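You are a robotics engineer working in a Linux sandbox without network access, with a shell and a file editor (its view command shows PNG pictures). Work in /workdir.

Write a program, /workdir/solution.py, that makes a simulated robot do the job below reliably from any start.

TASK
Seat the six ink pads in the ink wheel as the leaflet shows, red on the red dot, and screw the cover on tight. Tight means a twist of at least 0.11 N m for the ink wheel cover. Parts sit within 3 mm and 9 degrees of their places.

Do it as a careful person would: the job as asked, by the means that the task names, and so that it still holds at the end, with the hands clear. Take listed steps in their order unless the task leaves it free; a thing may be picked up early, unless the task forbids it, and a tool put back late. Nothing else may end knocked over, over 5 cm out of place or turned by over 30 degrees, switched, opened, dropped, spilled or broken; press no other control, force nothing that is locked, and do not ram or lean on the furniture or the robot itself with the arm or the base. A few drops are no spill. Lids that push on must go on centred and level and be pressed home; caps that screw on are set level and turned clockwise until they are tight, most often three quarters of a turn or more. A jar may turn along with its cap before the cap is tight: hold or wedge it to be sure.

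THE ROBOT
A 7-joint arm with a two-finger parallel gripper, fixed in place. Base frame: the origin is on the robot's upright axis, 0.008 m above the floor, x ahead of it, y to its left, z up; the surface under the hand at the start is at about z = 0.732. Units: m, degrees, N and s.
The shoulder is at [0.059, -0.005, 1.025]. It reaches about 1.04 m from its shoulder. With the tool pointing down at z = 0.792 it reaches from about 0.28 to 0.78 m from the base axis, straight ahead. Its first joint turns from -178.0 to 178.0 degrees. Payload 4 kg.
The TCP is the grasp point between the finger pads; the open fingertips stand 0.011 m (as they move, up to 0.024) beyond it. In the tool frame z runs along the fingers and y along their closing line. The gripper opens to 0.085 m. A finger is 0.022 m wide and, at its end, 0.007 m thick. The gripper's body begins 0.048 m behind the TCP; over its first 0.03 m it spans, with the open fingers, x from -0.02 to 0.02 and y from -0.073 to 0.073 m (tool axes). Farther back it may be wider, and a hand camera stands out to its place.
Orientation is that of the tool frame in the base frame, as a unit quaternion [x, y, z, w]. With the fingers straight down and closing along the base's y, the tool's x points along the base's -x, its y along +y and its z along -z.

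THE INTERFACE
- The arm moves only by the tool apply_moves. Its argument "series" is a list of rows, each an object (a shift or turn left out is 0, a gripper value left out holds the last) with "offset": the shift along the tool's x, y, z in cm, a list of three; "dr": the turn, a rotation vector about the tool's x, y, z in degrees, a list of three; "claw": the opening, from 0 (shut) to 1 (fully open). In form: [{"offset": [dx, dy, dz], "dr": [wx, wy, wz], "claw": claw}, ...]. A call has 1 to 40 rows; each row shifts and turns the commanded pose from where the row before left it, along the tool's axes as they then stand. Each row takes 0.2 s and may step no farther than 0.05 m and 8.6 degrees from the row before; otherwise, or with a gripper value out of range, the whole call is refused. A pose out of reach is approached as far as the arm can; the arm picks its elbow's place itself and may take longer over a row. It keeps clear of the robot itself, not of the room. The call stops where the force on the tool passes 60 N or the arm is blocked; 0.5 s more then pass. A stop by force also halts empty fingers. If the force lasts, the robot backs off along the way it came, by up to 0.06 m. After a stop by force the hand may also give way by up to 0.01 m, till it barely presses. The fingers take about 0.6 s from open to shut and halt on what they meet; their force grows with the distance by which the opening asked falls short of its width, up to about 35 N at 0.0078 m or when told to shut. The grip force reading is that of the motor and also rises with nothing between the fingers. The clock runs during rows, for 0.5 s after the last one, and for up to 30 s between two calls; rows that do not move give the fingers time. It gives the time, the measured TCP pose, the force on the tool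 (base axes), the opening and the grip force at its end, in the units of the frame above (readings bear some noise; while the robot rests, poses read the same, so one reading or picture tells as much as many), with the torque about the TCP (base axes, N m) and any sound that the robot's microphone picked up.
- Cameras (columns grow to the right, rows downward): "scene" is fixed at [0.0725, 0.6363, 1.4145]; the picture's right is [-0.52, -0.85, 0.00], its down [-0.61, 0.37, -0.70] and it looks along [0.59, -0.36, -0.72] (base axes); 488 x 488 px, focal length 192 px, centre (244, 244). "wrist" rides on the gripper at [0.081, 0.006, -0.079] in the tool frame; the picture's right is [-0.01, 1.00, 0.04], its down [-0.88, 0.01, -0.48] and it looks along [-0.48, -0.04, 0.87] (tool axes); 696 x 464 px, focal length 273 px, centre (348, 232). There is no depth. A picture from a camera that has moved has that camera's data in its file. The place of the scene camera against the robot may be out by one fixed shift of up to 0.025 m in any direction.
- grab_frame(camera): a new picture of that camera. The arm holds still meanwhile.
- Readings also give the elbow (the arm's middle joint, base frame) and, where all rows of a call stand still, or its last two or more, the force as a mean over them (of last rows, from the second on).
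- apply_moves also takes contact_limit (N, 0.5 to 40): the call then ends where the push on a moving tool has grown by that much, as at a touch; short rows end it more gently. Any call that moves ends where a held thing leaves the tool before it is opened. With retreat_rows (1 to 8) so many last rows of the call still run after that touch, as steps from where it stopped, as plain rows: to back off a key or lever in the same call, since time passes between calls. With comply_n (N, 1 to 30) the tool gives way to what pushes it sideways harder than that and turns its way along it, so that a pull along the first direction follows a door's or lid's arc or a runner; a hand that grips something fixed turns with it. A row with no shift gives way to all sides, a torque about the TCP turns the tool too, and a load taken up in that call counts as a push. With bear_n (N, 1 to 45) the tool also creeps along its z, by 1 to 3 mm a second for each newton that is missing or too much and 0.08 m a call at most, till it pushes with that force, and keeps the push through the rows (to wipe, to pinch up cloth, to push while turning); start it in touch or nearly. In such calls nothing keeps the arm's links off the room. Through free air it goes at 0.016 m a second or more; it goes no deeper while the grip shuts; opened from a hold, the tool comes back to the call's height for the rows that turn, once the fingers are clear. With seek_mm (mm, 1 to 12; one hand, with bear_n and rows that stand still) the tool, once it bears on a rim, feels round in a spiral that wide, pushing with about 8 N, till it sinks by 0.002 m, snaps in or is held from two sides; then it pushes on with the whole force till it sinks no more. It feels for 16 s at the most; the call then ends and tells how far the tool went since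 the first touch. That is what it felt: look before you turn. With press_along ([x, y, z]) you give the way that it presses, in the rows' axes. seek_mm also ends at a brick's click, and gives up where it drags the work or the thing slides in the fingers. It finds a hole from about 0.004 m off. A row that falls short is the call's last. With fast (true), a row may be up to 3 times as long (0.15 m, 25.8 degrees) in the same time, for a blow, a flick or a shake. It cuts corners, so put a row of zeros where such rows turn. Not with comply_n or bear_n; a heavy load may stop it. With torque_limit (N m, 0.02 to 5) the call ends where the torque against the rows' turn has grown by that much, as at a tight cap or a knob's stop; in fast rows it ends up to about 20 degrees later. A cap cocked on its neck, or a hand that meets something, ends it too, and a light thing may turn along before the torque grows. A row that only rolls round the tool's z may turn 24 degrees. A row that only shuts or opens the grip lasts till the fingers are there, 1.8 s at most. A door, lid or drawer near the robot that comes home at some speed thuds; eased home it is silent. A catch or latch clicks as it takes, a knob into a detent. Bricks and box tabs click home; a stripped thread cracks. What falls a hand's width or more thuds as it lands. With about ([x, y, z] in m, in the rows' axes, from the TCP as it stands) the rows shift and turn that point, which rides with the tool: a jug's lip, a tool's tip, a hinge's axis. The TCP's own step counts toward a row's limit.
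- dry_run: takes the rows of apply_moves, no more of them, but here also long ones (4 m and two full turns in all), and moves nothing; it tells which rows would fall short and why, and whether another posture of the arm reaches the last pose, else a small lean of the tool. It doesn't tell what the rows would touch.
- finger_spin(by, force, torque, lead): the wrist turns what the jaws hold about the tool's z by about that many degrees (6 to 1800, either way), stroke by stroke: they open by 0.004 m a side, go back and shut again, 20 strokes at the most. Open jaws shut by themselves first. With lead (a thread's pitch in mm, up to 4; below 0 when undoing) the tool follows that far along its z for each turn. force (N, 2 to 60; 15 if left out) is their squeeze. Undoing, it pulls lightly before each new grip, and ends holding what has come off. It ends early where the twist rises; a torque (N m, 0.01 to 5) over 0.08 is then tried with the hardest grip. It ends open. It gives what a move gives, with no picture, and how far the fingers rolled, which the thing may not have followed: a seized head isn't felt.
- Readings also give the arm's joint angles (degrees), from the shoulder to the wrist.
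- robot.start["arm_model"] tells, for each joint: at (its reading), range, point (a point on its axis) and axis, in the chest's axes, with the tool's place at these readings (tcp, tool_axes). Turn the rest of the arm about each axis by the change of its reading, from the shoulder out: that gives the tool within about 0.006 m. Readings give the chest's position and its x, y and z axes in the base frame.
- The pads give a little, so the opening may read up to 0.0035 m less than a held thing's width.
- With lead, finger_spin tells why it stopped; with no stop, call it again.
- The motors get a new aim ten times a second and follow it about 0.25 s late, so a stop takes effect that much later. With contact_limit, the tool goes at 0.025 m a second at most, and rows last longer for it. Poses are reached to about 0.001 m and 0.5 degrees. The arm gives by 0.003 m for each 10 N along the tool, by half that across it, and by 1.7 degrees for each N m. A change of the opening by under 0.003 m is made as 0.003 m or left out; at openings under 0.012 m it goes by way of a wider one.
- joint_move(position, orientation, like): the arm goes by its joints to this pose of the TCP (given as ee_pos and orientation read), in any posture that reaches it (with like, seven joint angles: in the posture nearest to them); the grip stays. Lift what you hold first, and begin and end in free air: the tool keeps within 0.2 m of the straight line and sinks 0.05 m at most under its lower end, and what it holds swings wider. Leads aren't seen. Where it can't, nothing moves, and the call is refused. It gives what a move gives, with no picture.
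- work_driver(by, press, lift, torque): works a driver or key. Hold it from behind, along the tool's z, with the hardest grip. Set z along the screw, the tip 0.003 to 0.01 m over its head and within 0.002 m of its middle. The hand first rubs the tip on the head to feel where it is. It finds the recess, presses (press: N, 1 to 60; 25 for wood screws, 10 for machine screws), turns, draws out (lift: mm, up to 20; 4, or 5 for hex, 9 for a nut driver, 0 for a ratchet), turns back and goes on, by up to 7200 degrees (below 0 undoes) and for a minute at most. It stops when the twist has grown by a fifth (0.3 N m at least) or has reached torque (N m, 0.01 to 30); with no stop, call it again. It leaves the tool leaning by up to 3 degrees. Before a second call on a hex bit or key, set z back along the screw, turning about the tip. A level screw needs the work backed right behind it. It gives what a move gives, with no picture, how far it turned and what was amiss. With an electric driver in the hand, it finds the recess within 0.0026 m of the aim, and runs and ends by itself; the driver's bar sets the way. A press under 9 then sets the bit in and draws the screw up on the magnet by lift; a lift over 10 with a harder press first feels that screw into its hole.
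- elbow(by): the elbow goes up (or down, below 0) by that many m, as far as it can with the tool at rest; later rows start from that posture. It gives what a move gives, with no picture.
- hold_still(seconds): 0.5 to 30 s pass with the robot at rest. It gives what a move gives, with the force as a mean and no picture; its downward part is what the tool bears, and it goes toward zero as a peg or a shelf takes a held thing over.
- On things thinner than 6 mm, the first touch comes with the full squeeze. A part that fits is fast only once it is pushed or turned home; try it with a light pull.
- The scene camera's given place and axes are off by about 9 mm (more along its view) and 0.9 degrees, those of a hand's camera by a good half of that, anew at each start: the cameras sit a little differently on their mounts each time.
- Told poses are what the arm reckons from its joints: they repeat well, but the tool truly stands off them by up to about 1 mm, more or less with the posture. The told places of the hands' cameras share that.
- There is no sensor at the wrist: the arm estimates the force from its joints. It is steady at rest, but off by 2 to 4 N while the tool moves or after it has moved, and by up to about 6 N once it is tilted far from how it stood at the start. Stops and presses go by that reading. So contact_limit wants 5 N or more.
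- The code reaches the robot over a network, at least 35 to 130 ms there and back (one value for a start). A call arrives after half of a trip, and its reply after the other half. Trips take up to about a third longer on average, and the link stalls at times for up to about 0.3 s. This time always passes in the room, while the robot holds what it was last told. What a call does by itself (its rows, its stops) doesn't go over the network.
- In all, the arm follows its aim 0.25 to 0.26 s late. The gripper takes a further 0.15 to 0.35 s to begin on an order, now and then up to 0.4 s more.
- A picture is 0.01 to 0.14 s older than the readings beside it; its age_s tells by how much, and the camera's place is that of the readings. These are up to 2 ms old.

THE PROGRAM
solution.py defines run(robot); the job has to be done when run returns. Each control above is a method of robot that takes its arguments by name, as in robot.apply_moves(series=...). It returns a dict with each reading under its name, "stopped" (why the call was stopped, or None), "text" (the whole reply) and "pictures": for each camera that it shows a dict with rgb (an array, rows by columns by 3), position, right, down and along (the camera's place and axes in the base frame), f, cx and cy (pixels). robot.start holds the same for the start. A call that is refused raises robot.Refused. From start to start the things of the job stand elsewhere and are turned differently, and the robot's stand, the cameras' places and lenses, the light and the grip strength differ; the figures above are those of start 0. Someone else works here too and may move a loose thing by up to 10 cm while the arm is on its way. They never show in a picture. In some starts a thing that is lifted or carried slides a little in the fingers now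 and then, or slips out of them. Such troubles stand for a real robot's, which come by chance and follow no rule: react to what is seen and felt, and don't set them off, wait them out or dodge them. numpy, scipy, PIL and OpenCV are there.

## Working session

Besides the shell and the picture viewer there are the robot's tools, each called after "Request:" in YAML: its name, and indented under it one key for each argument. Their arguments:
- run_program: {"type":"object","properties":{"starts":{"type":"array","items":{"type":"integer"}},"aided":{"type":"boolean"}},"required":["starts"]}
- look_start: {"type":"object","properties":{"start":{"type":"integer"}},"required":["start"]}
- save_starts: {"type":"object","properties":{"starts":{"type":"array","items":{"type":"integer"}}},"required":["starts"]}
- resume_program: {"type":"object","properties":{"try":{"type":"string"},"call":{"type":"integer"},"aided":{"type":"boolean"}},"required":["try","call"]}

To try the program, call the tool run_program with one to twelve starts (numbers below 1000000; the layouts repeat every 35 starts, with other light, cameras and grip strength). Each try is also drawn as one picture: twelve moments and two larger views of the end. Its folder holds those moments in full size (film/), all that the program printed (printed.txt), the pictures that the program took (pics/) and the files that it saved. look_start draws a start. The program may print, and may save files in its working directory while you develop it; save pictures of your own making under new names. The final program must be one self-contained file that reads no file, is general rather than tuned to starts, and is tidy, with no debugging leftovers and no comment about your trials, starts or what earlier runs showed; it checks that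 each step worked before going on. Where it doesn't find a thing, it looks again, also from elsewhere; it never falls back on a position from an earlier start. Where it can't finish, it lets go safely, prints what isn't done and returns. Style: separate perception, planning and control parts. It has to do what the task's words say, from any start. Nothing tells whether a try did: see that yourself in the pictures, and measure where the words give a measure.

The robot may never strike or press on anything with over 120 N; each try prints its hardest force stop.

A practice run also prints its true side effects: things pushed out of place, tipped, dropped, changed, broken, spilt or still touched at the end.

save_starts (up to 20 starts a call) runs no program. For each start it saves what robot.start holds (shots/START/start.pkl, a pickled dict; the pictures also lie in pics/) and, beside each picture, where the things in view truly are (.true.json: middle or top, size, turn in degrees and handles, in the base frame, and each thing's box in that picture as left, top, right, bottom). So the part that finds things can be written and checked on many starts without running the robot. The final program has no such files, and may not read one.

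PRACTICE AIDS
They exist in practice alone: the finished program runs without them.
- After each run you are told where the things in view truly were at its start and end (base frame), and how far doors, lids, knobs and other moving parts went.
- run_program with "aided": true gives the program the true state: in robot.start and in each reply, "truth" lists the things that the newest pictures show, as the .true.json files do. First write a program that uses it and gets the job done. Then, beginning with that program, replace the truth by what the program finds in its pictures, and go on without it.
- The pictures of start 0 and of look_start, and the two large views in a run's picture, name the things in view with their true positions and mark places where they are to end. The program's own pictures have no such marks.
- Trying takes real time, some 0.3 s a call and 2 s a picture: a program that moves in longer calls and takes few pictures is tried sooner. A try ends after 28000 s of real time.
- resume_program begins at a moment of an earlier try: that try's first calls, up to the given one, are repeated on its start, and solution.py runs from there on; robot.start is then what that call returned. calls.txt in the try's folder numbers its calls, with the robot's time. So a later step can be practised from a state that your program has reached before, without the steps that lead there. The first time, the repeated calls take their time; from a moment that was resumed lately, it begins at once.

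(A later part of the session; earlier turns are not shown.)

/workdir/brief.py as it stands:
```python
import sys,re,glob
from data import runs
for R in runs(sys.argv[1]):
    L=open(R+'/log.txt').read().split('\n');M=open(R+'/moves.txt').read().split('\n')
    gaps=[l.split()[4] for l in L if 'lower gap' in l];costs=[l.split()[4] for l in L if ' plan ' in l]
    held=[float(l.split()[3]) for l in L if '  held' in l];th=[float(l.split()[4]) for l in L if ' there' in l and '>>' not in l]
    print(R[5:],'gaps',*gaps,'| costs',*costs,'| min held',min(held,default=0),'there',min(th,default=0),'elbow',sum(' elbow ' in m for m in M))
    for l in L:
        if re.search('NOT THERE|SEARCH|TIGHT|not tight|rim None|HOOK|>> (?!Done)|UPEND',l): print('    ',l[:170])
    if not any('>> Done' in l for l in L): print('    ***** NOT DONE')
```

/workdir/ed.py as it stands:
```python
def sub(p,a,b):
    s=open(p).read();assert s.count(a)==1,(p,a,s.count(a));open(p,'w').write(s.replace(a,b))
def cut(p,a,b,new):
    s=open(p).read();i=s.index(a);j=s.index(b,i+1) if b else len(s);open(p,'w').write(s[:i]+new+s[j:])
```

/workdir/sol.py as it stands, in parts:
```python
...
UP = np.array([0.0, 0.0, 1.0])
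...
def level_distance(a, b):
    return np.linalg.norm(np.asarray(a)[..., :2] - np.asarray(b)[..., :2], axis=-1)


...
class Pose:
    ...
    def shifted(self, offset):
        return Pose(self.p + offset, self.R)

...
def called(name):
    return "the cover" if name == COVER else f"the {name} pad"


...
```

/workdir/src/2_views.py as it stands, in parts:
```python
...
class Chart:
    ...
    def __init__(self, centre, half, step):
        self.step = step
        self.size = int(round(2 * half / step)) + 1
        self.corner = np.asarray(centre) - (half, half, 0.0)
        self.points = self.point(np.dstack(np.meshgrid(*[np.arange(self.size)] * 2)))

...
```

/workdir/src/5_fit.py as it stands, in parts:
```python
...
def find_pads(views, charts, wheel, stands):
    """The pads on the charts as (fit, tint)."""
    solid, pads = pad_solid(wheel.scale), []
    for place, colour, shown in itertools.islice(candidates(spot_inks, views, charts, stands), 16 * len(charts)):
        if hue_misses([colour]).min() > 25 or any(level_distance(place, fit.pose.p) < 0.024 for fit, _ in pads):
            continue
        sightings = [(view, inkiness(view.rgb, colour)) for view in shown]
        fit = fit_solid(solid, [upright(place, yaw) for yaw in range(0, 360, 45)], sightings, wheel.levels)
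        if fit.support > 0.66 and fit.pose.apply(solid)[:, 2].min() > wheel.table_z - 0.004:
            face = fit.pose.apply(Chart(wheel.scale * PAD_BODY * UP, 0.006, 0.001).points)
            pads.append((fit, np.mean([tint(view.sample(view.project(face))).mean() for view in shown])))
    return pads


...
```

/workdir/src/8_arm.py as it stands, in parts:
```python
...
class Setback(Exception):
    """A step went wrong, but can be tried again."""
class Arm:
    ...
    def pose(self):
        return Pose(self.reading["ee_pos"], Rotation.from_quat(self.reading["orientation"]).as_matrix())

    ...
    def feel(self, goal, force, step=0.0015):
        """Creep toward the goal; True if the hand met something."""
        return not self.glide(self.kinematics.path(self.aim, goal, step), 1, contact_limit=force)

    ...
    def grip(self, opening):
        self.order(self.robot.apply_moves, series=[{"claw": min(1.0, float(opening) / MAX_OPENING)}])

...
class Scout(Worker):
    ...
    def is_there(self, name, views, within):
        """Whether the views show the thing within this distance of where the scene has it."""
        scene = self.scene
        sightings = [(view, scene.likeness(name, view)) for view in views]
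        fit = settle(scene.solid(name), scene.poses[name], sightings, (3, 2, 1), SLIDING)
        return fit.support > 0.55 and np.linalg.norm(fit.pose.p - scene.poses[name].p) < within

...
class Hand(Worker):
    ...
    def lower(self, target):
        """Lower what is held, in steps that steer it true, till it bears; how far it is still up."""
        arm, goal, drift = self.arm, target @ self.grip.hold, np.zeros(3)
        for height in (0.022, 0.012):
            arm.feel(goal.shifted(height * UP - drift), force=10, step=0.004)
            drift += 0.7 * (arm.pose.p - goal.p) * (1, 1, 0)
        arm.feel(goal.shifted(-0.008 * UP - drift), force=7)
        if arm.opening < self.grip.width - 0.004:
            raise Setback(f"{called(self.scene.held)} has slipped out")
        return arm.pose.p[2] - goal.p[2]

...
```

```bash
cd /workdir && cat > t.py <<'E'
from ed import *
sub('src/2_views.py','''        self.step = step
        self.size''','''        self.centre, self.step = centre, step
        self.size''')
sub('src/5_fit.py','''    """The pads on the charts as (fit, tint)."""''','''    """The pads on the charts as (fit, tint). One that was expected in their middle needs less proof."""''')
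sub('src/5_fit.py','''        if fit.support > 0.66 and fit''','''        needed = 0.52 if level_distance(fit.pose.p, charts[0].centre) < 0.02 else 0.66
        if fit.support > needed and fit''')
sub('src/8_arm.py','fit.support > 0.55 and','fit.support > 0.48 and')
cut('src/8_arm.py','''        """Lower what is held, in steps''','''        if arm.opening < self.grip.width - 0.004:
            raise Setback(f"{called(self.scene.held)} has''','''        """Lower what is held, with stops that steer it true, till it bears; how far it is still up."""
        arm, goal = self.arm, target @ self.grip.hold
        for height in (0.022, 0.012):
            arm.feel(goal.shifted(height * UP), force=10, step=0.004)
        arm.feel(goal.shifted(-0.008 * UP), force=7)
''')
E
python t.py && ./build.sh dev/rec.py dev/trace.py && python -c "import sol"
```

```text
(no output)
```

Request:
run_program:
  starts: [17,18,19,21,22,23,24,25,26,27,10,1]
  aided: true

```text
start 17: the program ran to its end; ended at 1672 s after 633 calls; force stops 0; side effects: none; picture: runs/016_start17/film.png
truly, at the start (base frame, m): ink wheel base middle [0.37, -0.589, 0.776], turned 163.0 degrees; petal ink pad middle [0.133, -0.572, 0.76], turned -4.0 degrees; petal ink pad middle [0.122, -0.688, 0.761], turned -9.0 degrees; petal ink pad middle [0.288, -0.35, 0.756], turned -127.0 degrees; petal ink pad middle [0.216, -0.587, 0.763], turned 109.0 degrees; petal ink pad middle [0.219, -0.667, 0.763], turned -95.0 degrees; petal ink pad middle [0.369, -0.468, 0.763], turned 85.0 degrees; ink wheel cover middle [0.633, -0.591, 0.777], turned 117.0 degrees; project board middle [0.409, -0.576, 0.749], turned 179.0 degrees
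truly, at the end (base frame, m): ink wheel base middle [0.361, -0.58, 0.776], turned 162.0 degrees; petal ink pad middle [0.345, -0.63, 0.776], turned 162.0 degrees; petal ink pad middle [0.31, -0.591, 0.776], turned 100.0 degrees; petal ink pad middle [0.326, -0.542, 0.776], turned 42.0 degrees; petal ink pad middle [0.377, -0.532, 0.776], turned -18.0 degrees; petal ink pad middle [0.412, -0.569, 0.776], turned -80.0 degrees; petal ink pad middle [0.396, -0.618, 0.776], turned -138.0 degrees; ink wheel cover middle [0.361, -0.58, 0.791], turned -115.0 degrees; project board middle [0.409, -0.578, 0.749], turned 179.0 degrees; letter e block middle [0.08, -0.597, 0.768], turned -179.0 degrees; letter k block middle [0.081, -0.539, 0.768], turned 172.0 degrees; letter o block middle [0.082, -0.481, 0.768], turned -177.0 degrees; ink wheel leaflet middle [0.405, -0.86, 0.881], turned -179.0 degrees; thumb nut middle [0.041, -0.657, 0.759], turned -1.0 degrees; letter y block middle [0.027, -0.596, 0.768], turned -175.0 degrees; heart block middle [0.028, -0.539, 0.768], turned 176.0 degrees
Trying again to seat the green pad: the green pad is not where it was.
Trying again to set the cover on: the cover does not go in.
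Stopped: could not screw the cover on tight. Not done: screwing the cover on tight.

start 18: the program ran to its end; ended at 1161 s after 472 calls; force stops 0; side effects: none; picture: runs/016_start18/film.png
truly, at the start (base frame, m): ink wheel base middle [0.601, 0.185, 0.78], turned -103.0 degrees; petal ink pad middle [0.601, 0.024, 0.767], turned -159.0 degrees; petal ink pad middle [0.651, -0.122, 0.764], turned -82.0 degrees; petal ink pad middle [0.479, -0.032, 0.763], turned -49.0 degrees; petal ink pad middle [0.732, 0.156, 0.767], turned 71.0 degrees; petal ink pad middle [0.38, -0.037, 0.76], turned 138.0 degrees; petal ink pad middle [0.723, -0.083, 0.765], turned -103.0 degrees; ink wheel cover middle [0.581, 0.384, 0.781], turned 0.0 degrees; letter t block middle [0.538, -0.228, 0.772], turned -77.0 degrees; type holder middle [0.597, -0.396, 0.773], turned -86.0 degrees; letter o block middle [0.534, -0.177, 0.772], turned -82.0 degrees; heart block middle [0.594, -0.224, 0.772], turned -89.0 degrees; letter k block middle [0.59, -0.173, 0.772], turned -93.0 degrees; project board middle [0.639, -0.393, 0.753], turned -86.0 degrees; letter y block middle [0.649, -0.22, 0.772], turned -80.0 degrees; letter e block middle [0.646, -0.168, 0.772], turned -84.0 degrees
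truly, at the end (base frame, m): ink wheel base middle [0.601, 0.186, 0.78], turned -104.0 degrees; petal ink pad middle [0.652, 0.173, 0.78], turned -103.0 degrees; petal ink pad middle [0.616, 0.135, 0.78], turned -164.0 degrees; petal ink pad middle [0.565, 0.149, 0.78], turned 135.0 degrees; petal ink pad middle [0.551, 0.199, 0.78], turned 76.0 degrees; petal ink pad middle [0.588, 0.237, 0.78], turned 16.0 degrees; petal ink pad middle [0.638, 0.223, 0.78], turned -45.0 degrees; ink wheel cover middle [0.601, 0.186, 0.795], turned -147.0 degrees; project board middle [0.608, 0.177, 0.753], turned -87.0 degrees; ink wheel leaflet middle [0.875, 0.165, 0.875], turned -90.0 degrees; letter o block middle [0.534, -0.177, 0.772], turned -82.0 degrees; letter t block middle [0.538, -0.228, 0.772], turned -77.0 degrees
Trying again to seat the red pad: stopped in row 10: the held thing left the tool; the commanded pose is now the measured one.
Done: clockwise from the red dot sit red, orange, yellow, purple, blue, green, and the cover is tight.

start 19: the program ran to its end; ended at 911 s after 448 calls; force stops 0; side effects: none; picture: runs/016_start19/film.png
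truly, at the start (base frame, m): ink wheel base middle [0.591, 0.259, 0.776], turned -82.0 degrees; petal ink pad middle [0.582, -0.026, 0.761], turned 177.0 degrees; petal ink pad middle [0.736, 0.039, 0.761], turned 136.0 degrees; petal ink pad middle [0.479, 0.101, 0.764], turned -105.0 degrees; petal ink pad middle [0.612, 0.059, 0.764], turned -103.0 degrees; petal ink pad middle [0.425, 0.225, 0.758], turned 128.0 degrees; petal ink pad middle [0.678, -0.032, 0.764], turned -177.0 degrees; ink wheel cover middle [0.652, 0.423, 0.778], turned 83.0 degrees; project board middle [0.615, 0.254, 0.751], turned -94.0 degrees; letter o block middle [0.501, -0.07, 0.769], turned -90.0 degrees; letter k block middle [0.558, -0.074, 0.769], turned -101.0 degrees; ink wheel leaflet middle [0.886, 0.237, 0.882], turned -95.0 degrees; letter e block middle [0.614, -0.078, 0.769], turned -92.0 degrees
truly, at the end (base frame, m): ink wheel base middle [0.592, 0.259, 0.776], turned -83.0 degrees; petal ink pad middle [0.642, 0.265, 0.776], turned -83.0 degrees; petal ink pad middle [0.623, 0.219, 0.776], turned -142.0 degrees; petal ink pad middle [0.572, 0.213, 0.776], turned 158.0 degrees; petal ink pad middle [0.541, 0.253, 0.776], turned 97.0 degrees; petal ink pad middle [0.561, 0.3, 0.776], turned 37.0 degrees; petal ink pad middle [0.612, 0.306, 0.776], turned -23.0 degrees; ink wheel cover middle [0.592, 0.259, 0.791], turned 103.0 degrees; project board middle [0.616, 0.255, 0.751], turned -94.0 degrees; ink wheel leaflet middle [0.886, 0.237, 0.882], turned -95.0 degrees; letter k block middle [0.558, -0.074, 0.769], turned -101.0 degrees; letter e block middle [0.614, -0.078, 0.769], turned -92.0 degrees; letter o block middle [0.501, -0.07, 0.769], turned -90.0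 degrees; thumb nut middle [0.671, -0.121, 0.76], turned 86.0 degrees; heart block middle [0.554, -0.126, 0.769], turned -97.0 degrees; letter y block middle [0.611, -0.131, 0.769], turned -88.0 degrees
Trying again to find the wheel and its parts: the views of the wheel disagree.
Trying again to find the wheel and its parts: the views of the wheel disagree.
Trying again to find the wheel and its parts: the views of the wheel disagree.
Trying again to seat the orange pad: the orange pad is not held as it should be.
Done: clockwise from the red dot sit red, orange, yellow, purple, blue, green, and the cover is tight.

start 21: the program ran to its end; ended at 919 s after 392 calls; force stops 0; side effects: none; picture: runs/016_start21/film.png
truly, at the start (base frame, m): ink wheel base middle [0.364, -0.576, 0.763], turned 173.0 degrees; petal ink pad middle [0.16, -0.507, 0.751], turned -20.0 degrees; petal ink pad middle [0.079, -0.693, 0.751], turned 55.0 degrees; petal ink pad middle [0.264, -0.414, 0.745], turned 13.0 degrees; petal ink pad middle [0.158, -0.569, 0.751], turned 35.0 degrees; petal ink pad middle [0.315, -0.68, 0.751], turned -69.0 degrees; petal ink pad middle [0.112, -0.643, 0.751], turned 78.0 degrees; ink wheel cover middle [0.631, -0.612, 0.764], turned -109.0 degrees; letter t block middle [0.027, -0.474, 0.757], turned -173.0 degrees; letter o block middle [0.081, -0.476, 0.757], turned -178.0 degrees; heart block middle [0.025, -0.533, 0.757], turned 175.0 degrees; letter k block middle [0.079, -0.535, 0.757], turned 171.0 degrees; letter y block middle [0.023, -0.592, 0.757], turned -176.0 degrees; letter e block middle [0.077, -0.593, 0.757], turned -180.0 degrees; type holder middle [-0.156, -0.517, 0.759], turned 178.0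 degrees; thumb nut middle [0.035, -0.654, 0.748], turned -2.0 degrees
truly, at the end (base frame, m): ink wheel base middle [0.364, -0.576, 0.763], turned 172.0 degrees; petal ink pad middle [0.358, -0.623, 0.763], turned 172.0 degrees; petal ink pad middle [0.32, -0.594, 0.763], turned 112.0 degrees; petal ink pad middle [0.327, -0.547, 0.763], turned 53.0 degrees; petal ink pad middle [0.371, -0.529, 0.763], turned -7.0 degrees; petal ink pad middle [0.408, -0.558, 0.763], turned -68.0 degrees; petal ink pad middle [0.401, -0.605, 0.763], turned -128.0 degrees; ink wheel cover middle [0.364, -0.576, 0.776], turned 73.0 degrees; project board middle [0.403, -0.58, 0.738], turned 178.0 degrees; letter e block middle [0.077, -0.593, 0.757], turned -180.0 degrees; ink wheel leaflet middle [0.356, -0.868, 0.86], turned -179.0 degrees; letter y block middle [0.023, -0.592, 0.757], turned -176.0 degrees; thumb nut middle [0.035, -0.654, 0.748], turned -2.0 degrees; heart block middle [0.025, -0.533, 0.757], turned 175.0 degrees; letter t block middle [0.027, -0.474, 0.757], turned -173.0 degrees
Trying again to seat the yellow pad: the yellow pad is not where it was.
Done: clockwise from the red dot sit red, orange, yellow, purple, blue, green, and the cover is tight.

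start 22: the program ran to its end; ended at 677 s after 381 calls; force stops 0; side effects: none; picture: runs/016_start22/film.png
truly, at the start (base frame, m): ink wheel base middle [0.614, 0.322, 0.779], turned -109.0 degrees; petal ink pad middle [0.617, 0.062, 0.766], turned 163.0 degrees; petal ink pad middle [0.774, 0.16, 0.759], turned -174.0 degrees; petal ink pad middle [0.441, 0.108, 0.759], turned -146.0 degrees; petal ink pad middle [0.628, 0.148, 0.766], turned 106.0 degrees; petal ink pad middle [0.409, 0.268, 0.759], turned -4.0 degrees; petal ink pad middle [0.755, 0.078, 0.766], turned 106.0 degrees; ink wheel cover middle [0.617, 0.531, 0.78], turned 61.0 degrees
truly, at the end (base frame, m): ink wheel base middle [0.614, 0.322, 0.779], turned -109.0 degrees; petal ink pad middle [0.663, 0.306, 0.779], turned -109.0 degrees; petal ink pad middle [0.625, 0.272, 0.779], turned -168.0 degrees; petal ink pad middle [0.575, 0.288, 0.779], turned 131.0 degrees; petal ink pad middle [0.565, 0.339, 0.779], turned 71.0 degrees; petal ink pad middle [0.604, 0.373, 0.779], turned 13.0 degrees; petal ink pad middle [0.653, 0.357, 0.779], turned -48.0 degrees; ink wheel cover middle [0.614, 0.322, 0.794], turned -170.0 degrees; project board middle [0.625, 0.331, 0.752], turned -89.0 degrees; ink wheel leaflet middle [0.897, 0.348, 0.877], turned -89.0 degrees; letter e block middle [0.654, 0.01, 0.771], turned -87.0 degrees; letter k block middle [0.594, 0.01, 0.771], turned -96.0 degrees; letter o block middle [0.534, 0.009, 0.771], turned -85.0 degrees; letter y block middle [0.655, -0.044, 0.771], turned -83.0 degrees; heart block middle [0.595, -0.045, 0.771], turned -92.0 degrees; letter t block middle [0.535, -0.046, 0.771], turned -80.0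 degrees
Trying again to seat the red pad: stopped in row 14: the held thing left the tool; the commanded pose is now the measured one.
Done: clockwise from the red dot sit red, orange, yellow, purple, blue, green, and the cover is tight.

start 23: the program ran to its end; ended at 1143 s after 455 calls; force stops 0; side effects: none; picture: runs/016_start23/film.png
truly, at the start (base frame, m): ink wheel base middle [0.601, 0.372, 0.776], turned -84.0 degrees; petal ink pad middle [0.728, 0.182, 0.763], turned 34.0 degrees; petal ink pad middle [0.635, 0.225, 0.763], turned -160.0 degrees; petal ink pad middle [0.474, 0.32, 0.76], turned -67.0 degrees; petal ink pad middle [0.717, 0.102, 0.76], turned -105.0 degrees; petal ink pad middle [0.646, 0.147, 0.763], turned 20.0 degrees; petal ink pad middle [0.414, 0.212, 0.757], turned 66.0 degrees; ink wheel cover middle [0.603, 0.623, 0.778], turned -106.0 degrees
truly, at the end (base frame, m): ink wheel base middle [0.601, 0.374, 0.776], turned -86.0 degrees; petal ink pad middle [0.653, 0.378, 0.776], turned -85.0 degrees; petal ink pad middle [0.631, 0.33, 0.776], turned -146.0 degrees; petal ink pad middle [0.578, 0.327, 0.776], turned 154.0 degrees; petal ink pad middle [0.548, 0.37, 0.776], turned 95.0 degrees; petal ink pad middle [0.572, 0.418, 0.776], turned 35.0 degrees; petal ink pad middle [0.624, 0.421, 0.776], turned -26.0 degrees; ink wheel cover middle [0.601, 0.374, 0.791], turned 139.0 degrees; project board middle [0.611, 0.383, 0.75], turned -84.0 degrees; ink wheel leaflet middle [0.883, 0.427, 0.879], turned -80.0 degrees; letter k block middle [0.618, 0.047, 0.768], turned -90.0 degrees; letter e block middle [0.674, 0.054, 0.768], turned -81.0 degrees; letter o block middle [0.561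, 0.04, 0.768], turned -79.0 degrees; heart block middle [0.624, -0.004, 0.768], turned -86.0 degrees; letter y block middle [0.68, 0.002, 0.768], turned -77.0 degrees; letter t block middle [0.567, -0.011, 0.768], turned -74.0 degrees
Done: clockwise from the red dot sit red, orange, yellow, green, purple, blue, and the cover is tight.

start 24: the program ran to its end; ended at 793 s after 346 calls; force stops 0; side effects: none; picture: runs/016_start24/film.png
truly, at the start (base frame, m): ink wheel base middle [0.706, 0.095, 0.759], turned -4.0 degrees; petal ink pad middle [0.771, -0.044, 0.747], turned 132.0 degrees; petal ink pad middle [0.726, -0.104, 0.747], turned -111.0 degrees; petal ink pad middle [0.507, 0.073, 0.74], turned 7.0 degrees; petal ink pad middle [0.669, -0.028, 0.747], turned 131.0 degrees; petal ink pad middle [0.792, 0.016, 0.747], turned 115.0 degrees; petal ink pad middle [0.505, -0.108, 0.74], turned -123.0 degrees; ink wheel cover middle [0.692, 0.36, 0.76], turned -31.0 degrees; project board middle [0.69, 0.135, 0.733], turned -83.0 degrees; letter o block middle [0.64, -0.205, 0.752], turned -79.0 degrees; letter k block middle [0.697, -0.198, 0.752], turned -90.0 degrees; letter t block middle [0.646, -0.257, 0.752], turned -74.0 degrees
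truly, at the end (base frame, m): ink wheel base middle [0.706, 0.095, 0.759], turned -5.0 degrees; petal ink pad middle [0.711, 0.145, 0.759], turned -5.0 degrees; petal ink pad middle [0.752, 0.116, 0.759], turned -65.0 degrees; petal ink pad middle [0.748, 0.067, 0.759], turned -125.0 degrees; petal ink pad middle [0.703, 0.045, 0.759], turned 175.0 degrees; petal ink pad middle [0.662, 0.074, 0.759], turned 115.0 degrees; petal ink pad middle [0.666, 0.123, 0.759], turned 56.0 degrees; ink wheel cover middle [0.706, 0.095, 0.773], turned 5.0 degrees; project board middle [0.691, 0.135, 0.733], turned -83.0 degrees; letter k block middle [0.697, -0.198, 0.752], turned -90.0 degrees; letter e block middle [0.753, -0.191, 0.752], turned -81.0 degrees; letter o block middle [0.64, -0.205, 0.752], turned -79.0 degrees; ink wheel leaflet middle [0.989, 0.093, 0.864], turned -88.0 degrees; heart block middle [0.703, -0.25, 0.752], turned -86.0 degrees; letter y block middle [0.76, -0.243, 0.752], turned -77.0 degrees; letter t block middle [0.646, -0.257, 0.752], turned -74.0 degrees
Done: clockwise from the red dot sit red, orange, yellow, green, purple, blue, and the cover is tight.

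start 25: the program ran to its end; ended at 823 s after 371 calls; force stops 0; side effects: none; picture: runs/016_start25/film.png
truly, at the start (base frame, m): ink wheel base middle [0.33, -0.551, 0.764], turned -179.0 degrees; petal ink pad middle [0.15, -0.535, 0.753], turned -16.0 degrees; petal ink pad middle [0.164, -0.673, 0.753], turned 150.0 degrees; petal ink pad middle [0.273, -0.394, 0.746], turned -111.0 degrees; petal ink pad middle [0.219, -0.568, 0.753], turned 127.0 degrees; petal ink pad middle [0.191, -0.419, 0.746], turned 113.0 degrees; petal ink pad middle [0.127, -0.709, 0.75], turned 176.0 degrees; ink wheel cover middle [0.568, -0.586, 0.766], turned 20.0 degrees; letter o block middle [0.012, -0.489, 0.759], turned -174.0 degrees; letter k block middle [0.014, -0.545, 0.759], turned 175.0 degrees; letter t block middle [-0.039, -0.491, 0.759], turned -169.0 degrees; heart block middle [-0.037, -0.547, 0.759], turned 179.0 degrees; letter e block middle [0.016, -0.601, 0.759], turned -176.0 degrees; letter y block middle [-0.035, -0.603, 0.759], turned -172.0 degrees; thumb nut middle [-0.019, -0.661, 0.749], turned 2.0 degrees; project board middle [0.345, -0.563, 0.74], turned -177.0 degrees
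truly, at the end (base frame, m): ink wheel base middle [0.331, -0.552, 0.764], turned -179.0 degrees; petal ink pad middle [0.332, -0.599, 0.764], turned -179.0 degrees; petal ink pad middle [0.29, -0.576, 0.764], turned 121.0 degrees; petal ink pad middle [0.29, -0.529, 0.764], turned 60.0 degrees; petal ink pad middle [0.331, -0.504, 0.764], turned 2.0 degrees; petal ink pad middle [0.373, -0.528, 0.764], turned -60.0 degrees; petal ink pad middle [0.373, -0.576, 0.764], turned -119.0 degrees; ink wheel cover middle [0.331, -0.552, 0.778], turned 27.0 degrees; project board middle [0.346, -0.564, 0.74], turned -177.0 degrees; ink wheel leaflet middle [0.387, -0.832, 0.875], turned 178.0 degrees; letter e block middle [0.016, -0.601, 0.759], turned -176.0 degrees; letter k block middle [0.014, -0.545, 0.759], turned 175.0 degrees; letter o block middle [0.012, -0.489, 0.759], turned -174.0 degrees; thumb nut middle [-0.019, -0.661, 0.749], turned 2.0 degrees; letter y block middle [-0.035, -0.603, 0.759], turned -172.0 degrees; heart block middle [-0.037, -0.547, 0.759], turned 179.0 degrees
Done: clockwise from the red dot sit red, orange, yellow, purple, blue, green, and the cover is tight.

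start 26: the program ran to its end; ended at 783 s after 352 calls; force stops 0; side effects: none; picture: runs/016_start26/film.png
truly, at the start (base frame, m): ink wheel base middle [0.372, -0.522, 0.771], turned 176.0 degrees; petal ink pad middle [0.158, -0.567, 0.759], turned 25.0 degrees; petal ink pad middle [0.108, -0.684, 0.757], turned -150.0 degrees; petal ink pad middle [0.155, -0.37, 0.753], turned 132.0 degrees; petal ink pad middle [0.217, -0.564, 0.759], turned 127.0 degrees; petal ink pad middle [0.168, -0.669, 0.759], turned 179.0 degrees; petal ink pad middle [0.294, -0.428, 0.758], turned -37.0 degrees; ink wheel cover middle [0.614, -0.551, 0.772], turned 91.0 degrees; letter o block middle [0.044, -0.491, 0.765], turned -171.0 degrees; letter t block middle [-0.008, -0.496, 0.765], turned -166.0 degrees; letter k block middle [0.049, -0.547, 0.765], turned 178.0 degrees; heart block middle [-0.002, -0.552, 0.765], turned -178.0 degrees; letter e block middle [0.055, -0.604, 0.765], turned -173.0 degrees; letter y block middle [0.003, -0.609, 0.765], turned -169.0 degrees; thumb nut middle [0.023, -0.667, 0.755], turned 5.0 degrees; type holder middle [-0.177, -0.56, 0.766], turned -175.0 degrees
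truly, at the end (base frame, m): ink wheel base middle [0.372, -0.522, 0.771], turned 174.0 degrees; petal ink pad middle [0.367, -0.57, 0.771], turned 174.0 degrees; petal ink pad middle [0.328, -0.543, 0.771], turned 115.0 degrees; petal ink pad middle [0.333, -0.495, 0.771], turned 55.0 degrees; petal ink pad middle [0.377, -0.475, 0.771], turned -6.0 degrees; petal ink pad middle [0.416, -0.503, 0.771], turned -66.0 degrees; petal ink pad middle [0.411, -0.55, 0.771], turned -125.0 degrees; ink wheel cover middle [0.372, -0.522, 0.785], turned -145.0 degrees; project board middle [0.384, -0.549, 0.747], turned -175.0 degrees; letter k block middle [0.049, -0.547, 0.765], turned 178.0 degrees; letter e block middle [0.055, -0.604, 0.765], turned -173.0 degrees; letter o block middle [0.044, -0.491, 0.765], turned -171.0 degrees; ink wheel leaflet middle [0.4, -0.836, 0.879], turned -178.0 degrees; heart block middle [-0.002, -0.552, 0.765], turned -178.0 degrees; letter y block middle [0.003, -0.609, 0.765], turned -169.0 degrees; letter t block middle [-0.008, -0.496, 0.765], turned -166.0 degrees
Done: clockwise from the red dot sit red, orange, yellow, purple, green, blue, and the cover is tight.

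start 27: the program ran to its end; ended at 785 s after 346 calls; force stops 0; side effects: none; picture: runs/016_start27/film.png
truly, at the start (base frame, m): ink wheel base middle [0.618, 0.218, 0.765], turned -95.0 degrees; petal ink pad middle [0.594, 0.03, 0.753], turned -114.0 degrees; petal ink pad middle [0.751, 0.042, 0.753], turned -108.0 degrees; petal ink pad middle [0.459, 0.064, 0.746], turned -95.0 degrees; petal ink pad middle [0.624, 0.089, 0.753], turned 136.0 degrees; petal ink pad middle [0.685, 0.049, 0.753], turned 174.0 degrees; petal ink pad middle [0.523, -0.022, 0.753], turned 139.0 degrees; ink wheel cover middle [0.672, 0.448, 0.766], turned 104.0 degrees; project board middle [0.629, 0.235, 0.74], turned -89.0 degrees
truly, at the end (base frame, m): ink wheel base middle [0.619, 0.219, 0.765], turned -96.0 degrees; petal ink pad middle [0.666, 0.214, 0.765], turned -96.0 degrees; petal ink pad middle [0.639, 0.174, 0.765], turned -156.0 degrees; petal ink pad middle [0.59, 0.18, 0.765], turned 144.0 degrees; petal ink pad middle [0.571, 0.224, 0.765], turned 84.0 degrees; petal ink pad middle [0.599, 0.263, 0.765], turned 24.0 degrees; petal ink pad middle [0.648, 0.258, 0.765], turned -36.0 degrees; ink wheel cover middle [0.619, 0.219, 0.778], turned -94.0 degrees; project board middle [0.63, 0.236, 0.74], turned -90.0 degrees; letter k block middle [0.598, -0.091, 0.759], turned -96.0 degrees; letter e block middle [0.656, -0.091, 0.759], turned -87.0 degrees; letter o block middle [0.54, -0.092, 0.759], turned -85.0 degrees; ink wheel leaflet middle [0.92, 0.164, 0.863], turned -95.0 degrees; heart block middle [0.598, -0.145, 0.759], turned -92.0 degrees; letter y block middle [0.657, -0.144, 0.759], turned -83.0 degrees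; letter t block middle [0.54, -0.145, 0.759], turned -80.0 degrees
Done: clockwise from the red dot sit red, orange, yellow, purple, green, blue, and the cover is tight.

start 10: the program ran to its end; ended at 774 s after 340 calls; force stops 0; side effects: none; picture: runs/016_start10/film.png
truly, at the start (base frame, m): ink wheel base middle [0.617, 0.317, 0.766], turned -81.0 degrees; petal ink pad middle [0.717, 0.267, 0.754], turned -173.0 degrees; petal ink pad middle [0.679, 0.09, 0.754], turned -54.0 degrees; petal ink pad middle [0.611, 0.152, 0.754], turned -14.0 degrees; petal ink pad middle [0.667, -0.005, 0.754], turned -138.0 degrees; petal ink pad middle [0.416, 0.173, 0.747], turned 155.0 degrees; petal ink pad middle [0.483, 0.145, 0.754], turned -136.0 degrees; ink wheel cover middle [0.629, 0.554, 0.767], turned 129.0 degrees; type holder middle [0.538, -0.243, 0.762], turned -92.0 degrees; letter t block middle [0.495, -0.058, 0.76], turned -83.0 degrees; heart block middle [0.555, -0.06, 0.76], turned -95.0 degrees; project board middle [0.583, -0.245, 0.741], turned -92.0 degrees; letter o block middle [0.497, -0.004, 0.76], turned -88.0 degrees; letter y block middle [0.614, -0.062, 0.76], turned -86.0 degrees; clamp frame middle [0.657, -0.247, 0.76], turned -92.0 degrees; letter k block middle [0.556, -0.006, 0.76], turned -99.0 degrees
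truly, at the end (base frame, m): ink wheel base middle [0.616, 0.317, 0.766], turned -82.0 degrees; petal ink pad middle [0.663, 0.324, 0.766], turned -81.0 degrees; petal ink pad middle [0.645, 0.281, 0.766], turned -142.0 degrees; petal ink pad middle [0.599, 0.274, 0.766], turned 158.0 degrees; petal ink pad middle [0.57, 0.31, 0.766], turned 98.0 degrees; petal ink pad middle [0.587, 0.355, 0.766], turned 38.0 degrees; petal ink pad middle [0.634, 0.361, 0.766], turned -21.0 degrees; ink wheel cover middle [0.616, 0.317, 0.779], turned 130.0 degrees; project board middle [0.605, 0.324, 0.741], turned -92.0 degrees; ink wheel leaflet middle [0.877, 0.284, 0.867], turned -95.0 degrees; letter e block middle [0.616, -0.008, 0.76], turned -90.0 degrees; letter k block middle [0.556, -0.006, 0.76], turned -99.0 degrees; letter o block middle [0.497, -0.004, 0.76], turned -88.0 degrees; letter y block middle [0.614, -0.062, 0.76], turned -86.0 degrees; heart block middle [0.555, -0.06, 0.76], turned -95.0 degrees; letter t block middle [0.495, -0.058, 0.76], turned -83.0 degrees
Done: clockwise from the red dot sit red, orange, yellow, purple, blue, green, and the cover is tight.

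start 1: the program ran to its end; ended at 1307 s after 537 calls; force stops 0; side effects: none; picture: runs/016_start1/film.png
truly, at the start (base frame, m): ink wheel base middle [0.645, 0.222, 0.769], turned -109.0 degrees; petal ink pad middle [0.637, 0.046, 0.757], turned 49.0 degrees; petal ink pad middle [0.624, -0.02, 0.757], turned -75.0 degrees; petal ink pad middle [0.503, 0.077, 0.754], turned -128.0 degrees; petal ink pad middle [0.476, 0.248, 0.751], turned -40.0 degrees; petal ink pad middle [0.805, -0.081, 0.751], turned 100.0 degrees; petal ink pad middle [0.674, -0.04, 0.757], turned -67.0 degrees; ink wheel cover middle [0.679, 0.412, 0.771], turned 87.0 degrees
truly, at the end (base frame, m): ink wheel base middle [0.646, 0.223, 0.769], turned -111.0 degrees; petal ink pad middle [0.693, 0.205, 0.769], turned -111.0 degrees; petal ink pad middle [0.654, 0.173, 0.769], turned -171.0 degrees; petal ink pad middle [0.606, 0.19, 0.769], turned 129.0 degrees; petal ink pad middle [0.599, 0.24, 0.769], turned 69.0 degrees; petal ink pad middle [0.638, 0.273, 0.769], turned 8.0 degrees; petal ink pad middle [0.685, 0.254, 0.769], turned -51.0 degrees; ink wheel cover middle [0.646, 0.223, 0.784], turned 98.0 degrees; project board middle [0.649, 0.215, 0.744], turned -93.0 degrees; ink wheel leaflet middle [0.9, 0.189, 0.872], turned -92.0 degrees; letter k block middle [0.599, -0.115, 0.763], turned -100.0 degrees; letter e block middle [0.656, -0.118, 0.763], turned -91.0 degrees; letter o block middle [0.542, -0.113, 0.763], turned -89.0 degrees; heart block middle [0.597, -0.168, 0.763], turned -96.0 degrees; letter y block middle [0.654, -0.17, 0.763], turned -87.0 degrees; letter t block middle [0.54, -0.165, 0.763], turned -84.0 degrees
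Done: clockwise from the red dot sit red, orange, yellow, blue, green, purple, and the cover is tight.
```

```bash
cd /workdir && cp sol.py versions/v016.py && python brief.py '016*' | cut -c1-220; tail -60 runs/016_start17/log.txt | cut -c1-200
```

```text
016_start1 gaps 0.5 0.5 0.3 0.3 0.8 0.6 0.5 | costs 0.0 0.0 0.0 0.0 0.5 0.0 0.5 | min held 0.71 there 0.65 elbow 2
     111 v42 SEARCH yellow
     178 v65 SEARCH green
     202 v76 SEARCH green
     325 v112 not tight [0.08, 0.03, 0.0, 0.06, 0.03, 0.08]
     511 v124 TIGHT [0.01, 0.18, 0.29, 0.22, 0.56, 0.1]
     526 v124 TIGHT [0.29, 0.35, 0.4, 0.49, 0.48, 0.1]
016_start10 gaps 0.2 0.3 0.2 0.3 0.7 -0.0 0.7 | costs 0.0 0.0 0.0 0.0 0.0 0.0 1.0 | min held 0.71 there 0.67 elbow 0
     318 v78 TIGHT [0.08, 0.02, 0.01, 0.27, 0.77, -0.05]
     329 v78 TIGHT [-0.11, 0.1, 0.13, 0.14, 0.44, -0.08]
016_start17 gaps 4.9 4.7 7.5 4.3 -0.8 0.8 0.2 0.2 1.1 6.6 6.4 10.8 5.6 5.7 0.6 1.3 | costs 1.8 0.0 0.5 0.0 0.0 0.0 1.3 1.2 0.5 0.2 | min held 0.65 there 0.63 elbow 0
     135 v45  NOT THERE green 0.00 [-0. -0. -0.  0. -0.  0.]
     135 v45 >> Trying again to seat the green pad: the green pad is not where it was.
     278 v89 >> Trying again to set the cover on: the cover does not go in.
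     630 v133 >> Stopped: could not screw the cover on tight. Not done: screwing the cover on tight.
    ***** NOT DONE
016_start18 gaps 0.5 0.8 5.2 1.9 0.6 1.4 1.7 | costs 0.0 0.1 0.6 0.1 0.0 0.0 0.0 | min held 0.77 there 0.65 elbow 3
     58 v22 >> Trying again to seat the red pad: stopped in row 10: the held thing left the tool; the commanded pose is now the measured one.
     166 v58 SEARCH blue
     355 v91 TIGHT [0.08, 0.03, 0.05, 0.22, 0.41, -0.06]
     451 v97 TIGHT [-0.12, -0.14, 0.01, 0.19, 0.48, -0.06]
     461 v97 TIGHT [0.09, 0.06, 0.21, 0.2, 0.61, 0.05]
016_start19 gaps 0.1 1.2 0.7 0.4 0.5 0.4 3.4 | costs 0.0 1.5 1.5 0.0 0.5 0.0 0.0 0.2 | min held 0.26 there 0.6 elbow 5
     28 v11 >> Trying again to find the wheel and its parts: the views of the wheel disagree.
     52 v23 >> Trying again to find the wheel and its parts: the views of the wheel disagree.
     76 v35 >> Trying again to find the wheel and its parts: the views of the wheel disagree.
     155 v65 >> Trying again to seat the orange pad: the orange pad is not held as it should be.
     333 v113 not tight [-0.01, -0.01, -0.03, -0.07, -0.06, -0.11]
     426 v119 TIGHT [0.13, 0.24, 0.21, 0.09, 0.54, 0.01]
     437 v119 TIGHT [-0.17, 0.13, 0.14, 0.07, 0.72, -0.06]
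016_start21 gaps 0.6 0.5 0.5 -0.2 0.7 0.3 0.1 | costs 0.1 0.0 0.0 0.0 0.0 0.8 0.1 1.2 | min held 0.72 there 0.75 elbow 1
     97 v35  NOT THERE yellow 0.03 [-0.5 -0.2 -0.   0.  -0.  -0.1]
     97 v35 >> Trying again to seat the yellow pad: the yellow pad is not where it was.
     124 v46 SEARCH yellow
     366 v93 TIGHT [0.08, 0.21, 0.21, 0.29, 0.55, 0.05]
     381 v93 TIGHT [0.16, 0.24, 0.29, 0.26, 0.33, -0.05]
016_start22 gaps -0.4 0.9 1.3 0.3 3.6 0.5 1.6 | costs 0.0 0.0 1.0 0.0 0.0 0.0 0.8 0.8 | min held 0.6 there 0.61 elbow 0
     56 v22 >> Trying again to seat the red pad: stopped in row 14: the held thing left the tool; the commanded pose is now the measured one.
     111 v39  NOT THERE yellow 0.07 [ 0.1 -0.   0.   0.   0.   0.9]
     148 v56 SEARCH yellow
     307 v100 not tight [-0.07, -0.13, 0.01, -0.01, -0.14, -0.12]
     334 v100 not tight [0.0, -0.02, -0.06, 0.08, -0.03, -0.01]
     346 v100 not tight [-0.12, 0.12, -0.03, 0.16, 0.25, 0.13]
     356 v100 TIGHT [-0.11, 0.12, 0.13, 0.13, 0.4, -0.11]
     370 v100 TIGHT [0.11, -0.2, 0.03, 0.18, 0.28, -0.1]
016_start23 gaps 0.7 0.5 3.9 0.9 0.8 0.9 1.7 | costs 0.2 0.0 0.0 0.1 0.0 0.2 1.2 | min held 0.7 there 0.66 elbow 1
     429 v92 TIGHT [0.28, 0.28, 0.31, 0.38, 0.55, 0.18]
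     444 v92 TIGHT [0.01, 0.33, 0.3, 0.31, 0.74, -0.06]
016_start24 gaps 1.7 0.8 0.6 0.6 0.8 0.5 0.2 | costs 0.0 0.0 0.0 0.0 1.7 0.0 0.2 | min held 0.7 there 0.67 elbow 0
     324 v78 TIGHT [-0.1, 0.1, 0.22, 0.22, 0.46, 0.03]
     335 v78 TIGHT [0.08, 0.28, 0.38, 0.37, 0.53, 0.14]
016_start25 gaps 0.1 3.9 0.2 -0.1 0.4 0.7 0.3 | costs 0.3 0.0 0.1 0.0 0.0 1.0 0.8 | min held 0.59 there 0.7 elbow 3
     349 v89 TIGHT [0.25, 0.29, 0.15, 0.25, 0.42, 0.12]
     360 v89 TIGHT [0.0, 0.25, 0.19, 0.21, 0.35, 0.07]
016_start26 gaps 1.0 1.0 0.2 -0.8 0.2 0.3 1.0 | costs 0.1 0.0 0.0 0.0 0.0 0.0 0.8 | min held 0.7 there 0.68 elbow 2
     322 v78 TIGHT [0.05, 0.14, 0.15, 0.21, 0.36, -0.05]
     331 v78 not tight [-0.07, -0.04, -0.09, 0.19, 0.28, 0.08]
     341 v78 TIGHT [-0.1, -0.06, 0.12, 0.13, 0.39, -0.05]
016_start27 gaps 0.6 0.3 0.7 -0.4 -0.1 0.2 0.3 | costs 0.0 0.2 0.0 0.0 0.0 0.0 0.5 | min held 0.75 there 0.71 elbow 1
     323 v78 TIGHT [0.35, 0.45, 0.4, 0.41, 0.46, -0.03]
     335 v78 TIGHT [0.3, 0.19, 0.01, 0.27, 0.34, -0.01]
237 v79  there yellow 0.74 [ 0.8 -0.1  0.  -0.   0.  -1.8]
237 v79  there green 0.75 [-0.3 -1.1 -0.  -0.  -0.  -0.9]
237 v79  there purple 0.70 [ 0.9 -0.3  0.   0.   0.  -1. ]
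237 v79  there blue 0.86 [ 0.4 -0.7  0.  -0.   0.  -0.3]
244 v82  there cover 0.99 [ 0.   0.   0.   0.  -0.  -0.3]
244 v82 locate cover [ 631.8 -591.2   -0. ] tilt 0 ERR [-1.2 -0.2  0.1] yaw 117 true tilt 0
244 v82  plan cover 1.2 head 135 pitch 25 cost 1.2 roll -2->17
248 v83  there cover 0.97 [-0.1  0.1  0.   0.  -0.  -0.1]
251 v84   held 0.99 [ 0.1  0.1 -0.  -0.  -0.   0. ] w 30.4
254 v85   held 0.86 [4.5 0.  3.3 0.  0.1 0. ] w 28.8
254 v85  rim (array([ 0.3, -0.1]), -0.2)
257 v85  lower gap 6.6 [ 3.8 -0.  -5.6  0.2  0.   0. ] [3.9, -3.0, 0.3]
259 v86   held 0.82 [-0.4 -0.4  0.4  0.   0.4  0. ] w 28.8
259 v86  rim (array([-3.3,  2.5]), 0.8)
262 v86  lower gap 6.4 [ 2.6 -0.4 -5.8  0.1 -0.   0.2] [2.6, -0.7, 1.4]
264 v87   held 0.90 [-0.2 -0.   0.2  0.  -0.1 -0. ] w 28.8
264 v87  rim (array([-2.4,  3.1]), 1.0)
267 v87  lower gap 10.8 [ 4.5  0.2 -9.8  0.   0.1 -0.2] [1.8, 0.2, 2.0]
269 v88   held 0.90 [-0.4 -0.2  0.4  0.   0.1 -0. ] w 28.8
269 v88  rim (array([-0.1,  0.3]), -0.2)
272 v88  lower gap 5.6 [ 3.4  0.8 -4.6 -0.1  0.2  0.1] [2.4, -1.7, 1.6]
274 v89   held 0.92 [-0.2 -0.1  0.3  0.   0.1 -0. ] w 28.8
274 v89  rim (array([-0.9,  3.9]), -0.2)
277 v89  lower gap 5.7 [ 3.7 -2.3 -4.6  0.5 -0.1 -0.1] [4.1, -0.6, 2.0]
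278 v89 >> Trying again to set the cover on: the cover does not go in.
297 v95  there cover 0.96 [-0.1  0.2  0.   0.   0.  -0. ]
297 v95 locate cover [ 384.3 -595.5   19. ] tilt 12 ERR [-0.6 -0.2 -0.4] yaw 120 true tilt 12
314 v103  plan cover 0.5 head 105 pitch 10 cost 0.5 roll -13->-27
318 v104  there cover 0.98 [ 0.2 -0.  -0.   0.   0.  -0.1]
321 v105   held 0.98 [ 0.4 -0.1  0.  -0.   0.   0.1] w 30.8
326 v105  lower gap 0.6 [ 0.9 -0.  -0.5  0.5  0.1 -0.2] [1.0, 0.4, 1.1]
331 v106  rim (array([-3.4,  0.9]), -0.2)
331 v106 again [ 359.2 -578.8  765.1] -106.0
338 v109  there red 0.84 [ 0.4  0.7  0.  -0.  -0.   0.8]
338 v109  there orange 0.63 [-0.2  0.1  0.   0.   0.  -2.5]
338 v109  there yellow 0.83 [-0.1  0.   0.   0.   0.   0.2]
338 v109  there green 0.67 [-1.4 -0.3  0.  -0.  -0.  -0.6]
338 v109  there purple 0.80 [ 0.5 -0.4 -0.   0.  -0.  -2. ]
338 v109  there blue 0.70 [-0.4  0.3  0.   0.   0.   0.2]
345 v112  there cover 0.98 [ 0.2 -0.1  0.   0.   0.   0.1]
345 v112 locate cover [ 540.8 -534.6    0. ] tilt 0 ERR [-1.2 -0.6  0.1] yaw 121 true tilt 0
345 v112  plan cover 0.2 head 105 pitch 5 cost 0.2 roll -26->-12
349 v113  there cover 0.96 [ 0.   0.3  0.  -0.   0.  -0. ]
352 v114   held 0.90 [ 0.2  0.1 -0.  -0.   0.  -0. ] w 30.8
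355 v115   held 0.94 [ 0.2 -0.1  0.2  0.   0.1 -0. ] w 30.8
355 v115  rim (array([ 0.2, -0.3]), -0.2)
358 v115  lower gap 1.3 [ 0.1 -0.5 -1.3  0.2  0.2 -0. ] [0.9, -1.0, -0.9]
367 v118  there cover 0.98 [-0.1 -0.1 -0.   0.  -0.  -0.1]
367 v118 locate cover [ 358.9 -578.7   17.6] tilt 1 ERR [-0.8  0.1 -0.3] yaw 120 true tilt 0
450 v121  there cover 0.95 [ 0.4 -0.1  0.  -0.   0.   1.4]
450 v121 locate cover [ 359.4 -579.7   12.4] tilt 0 ERR [-0.6 -0.7 -1.5] yaw -113 true tilt 0
457 v124  there cover 0.97 [-0.2 -0.4  0.   0.   0.   3.1]
457 v124 locate cover [ 359.7 -579.7   12.4] tilt 0 ERR [-0.3 -0.7 -1.5] yaw -113 true tilt 0
540 v127  there cover 0.97 [ 0.8 -0.1  0.  -0.   0.  -0.1]
540 v127 locate cover [ 359.7 -579.9   12.4] tilt 0 ERR [-1.3  0.1 -1.5] yaw -114 true tilt 0
547 v130  there cover 0.93 [-0.9 -0.2  0.   0.   0.   5.6]
547 v130 locate cover [ 359.7 -580.    12.4] tilt 0 ERR [-1.3  0.  -1.5] yaw -114 true tilt 0
630 v133  there cover 0.97 [ 0.6  0.   0.   0.  -0.   2.8]
630 v133 locate cover [ 360.6 -580.3   12.4] tilt 0 ERR [-0.4 -0.3 -1.5] yaw -115 true tilt 0
630 v133 >> Stopped: could not screw the cover on tight. Not done: screwing the cover on tight.
```

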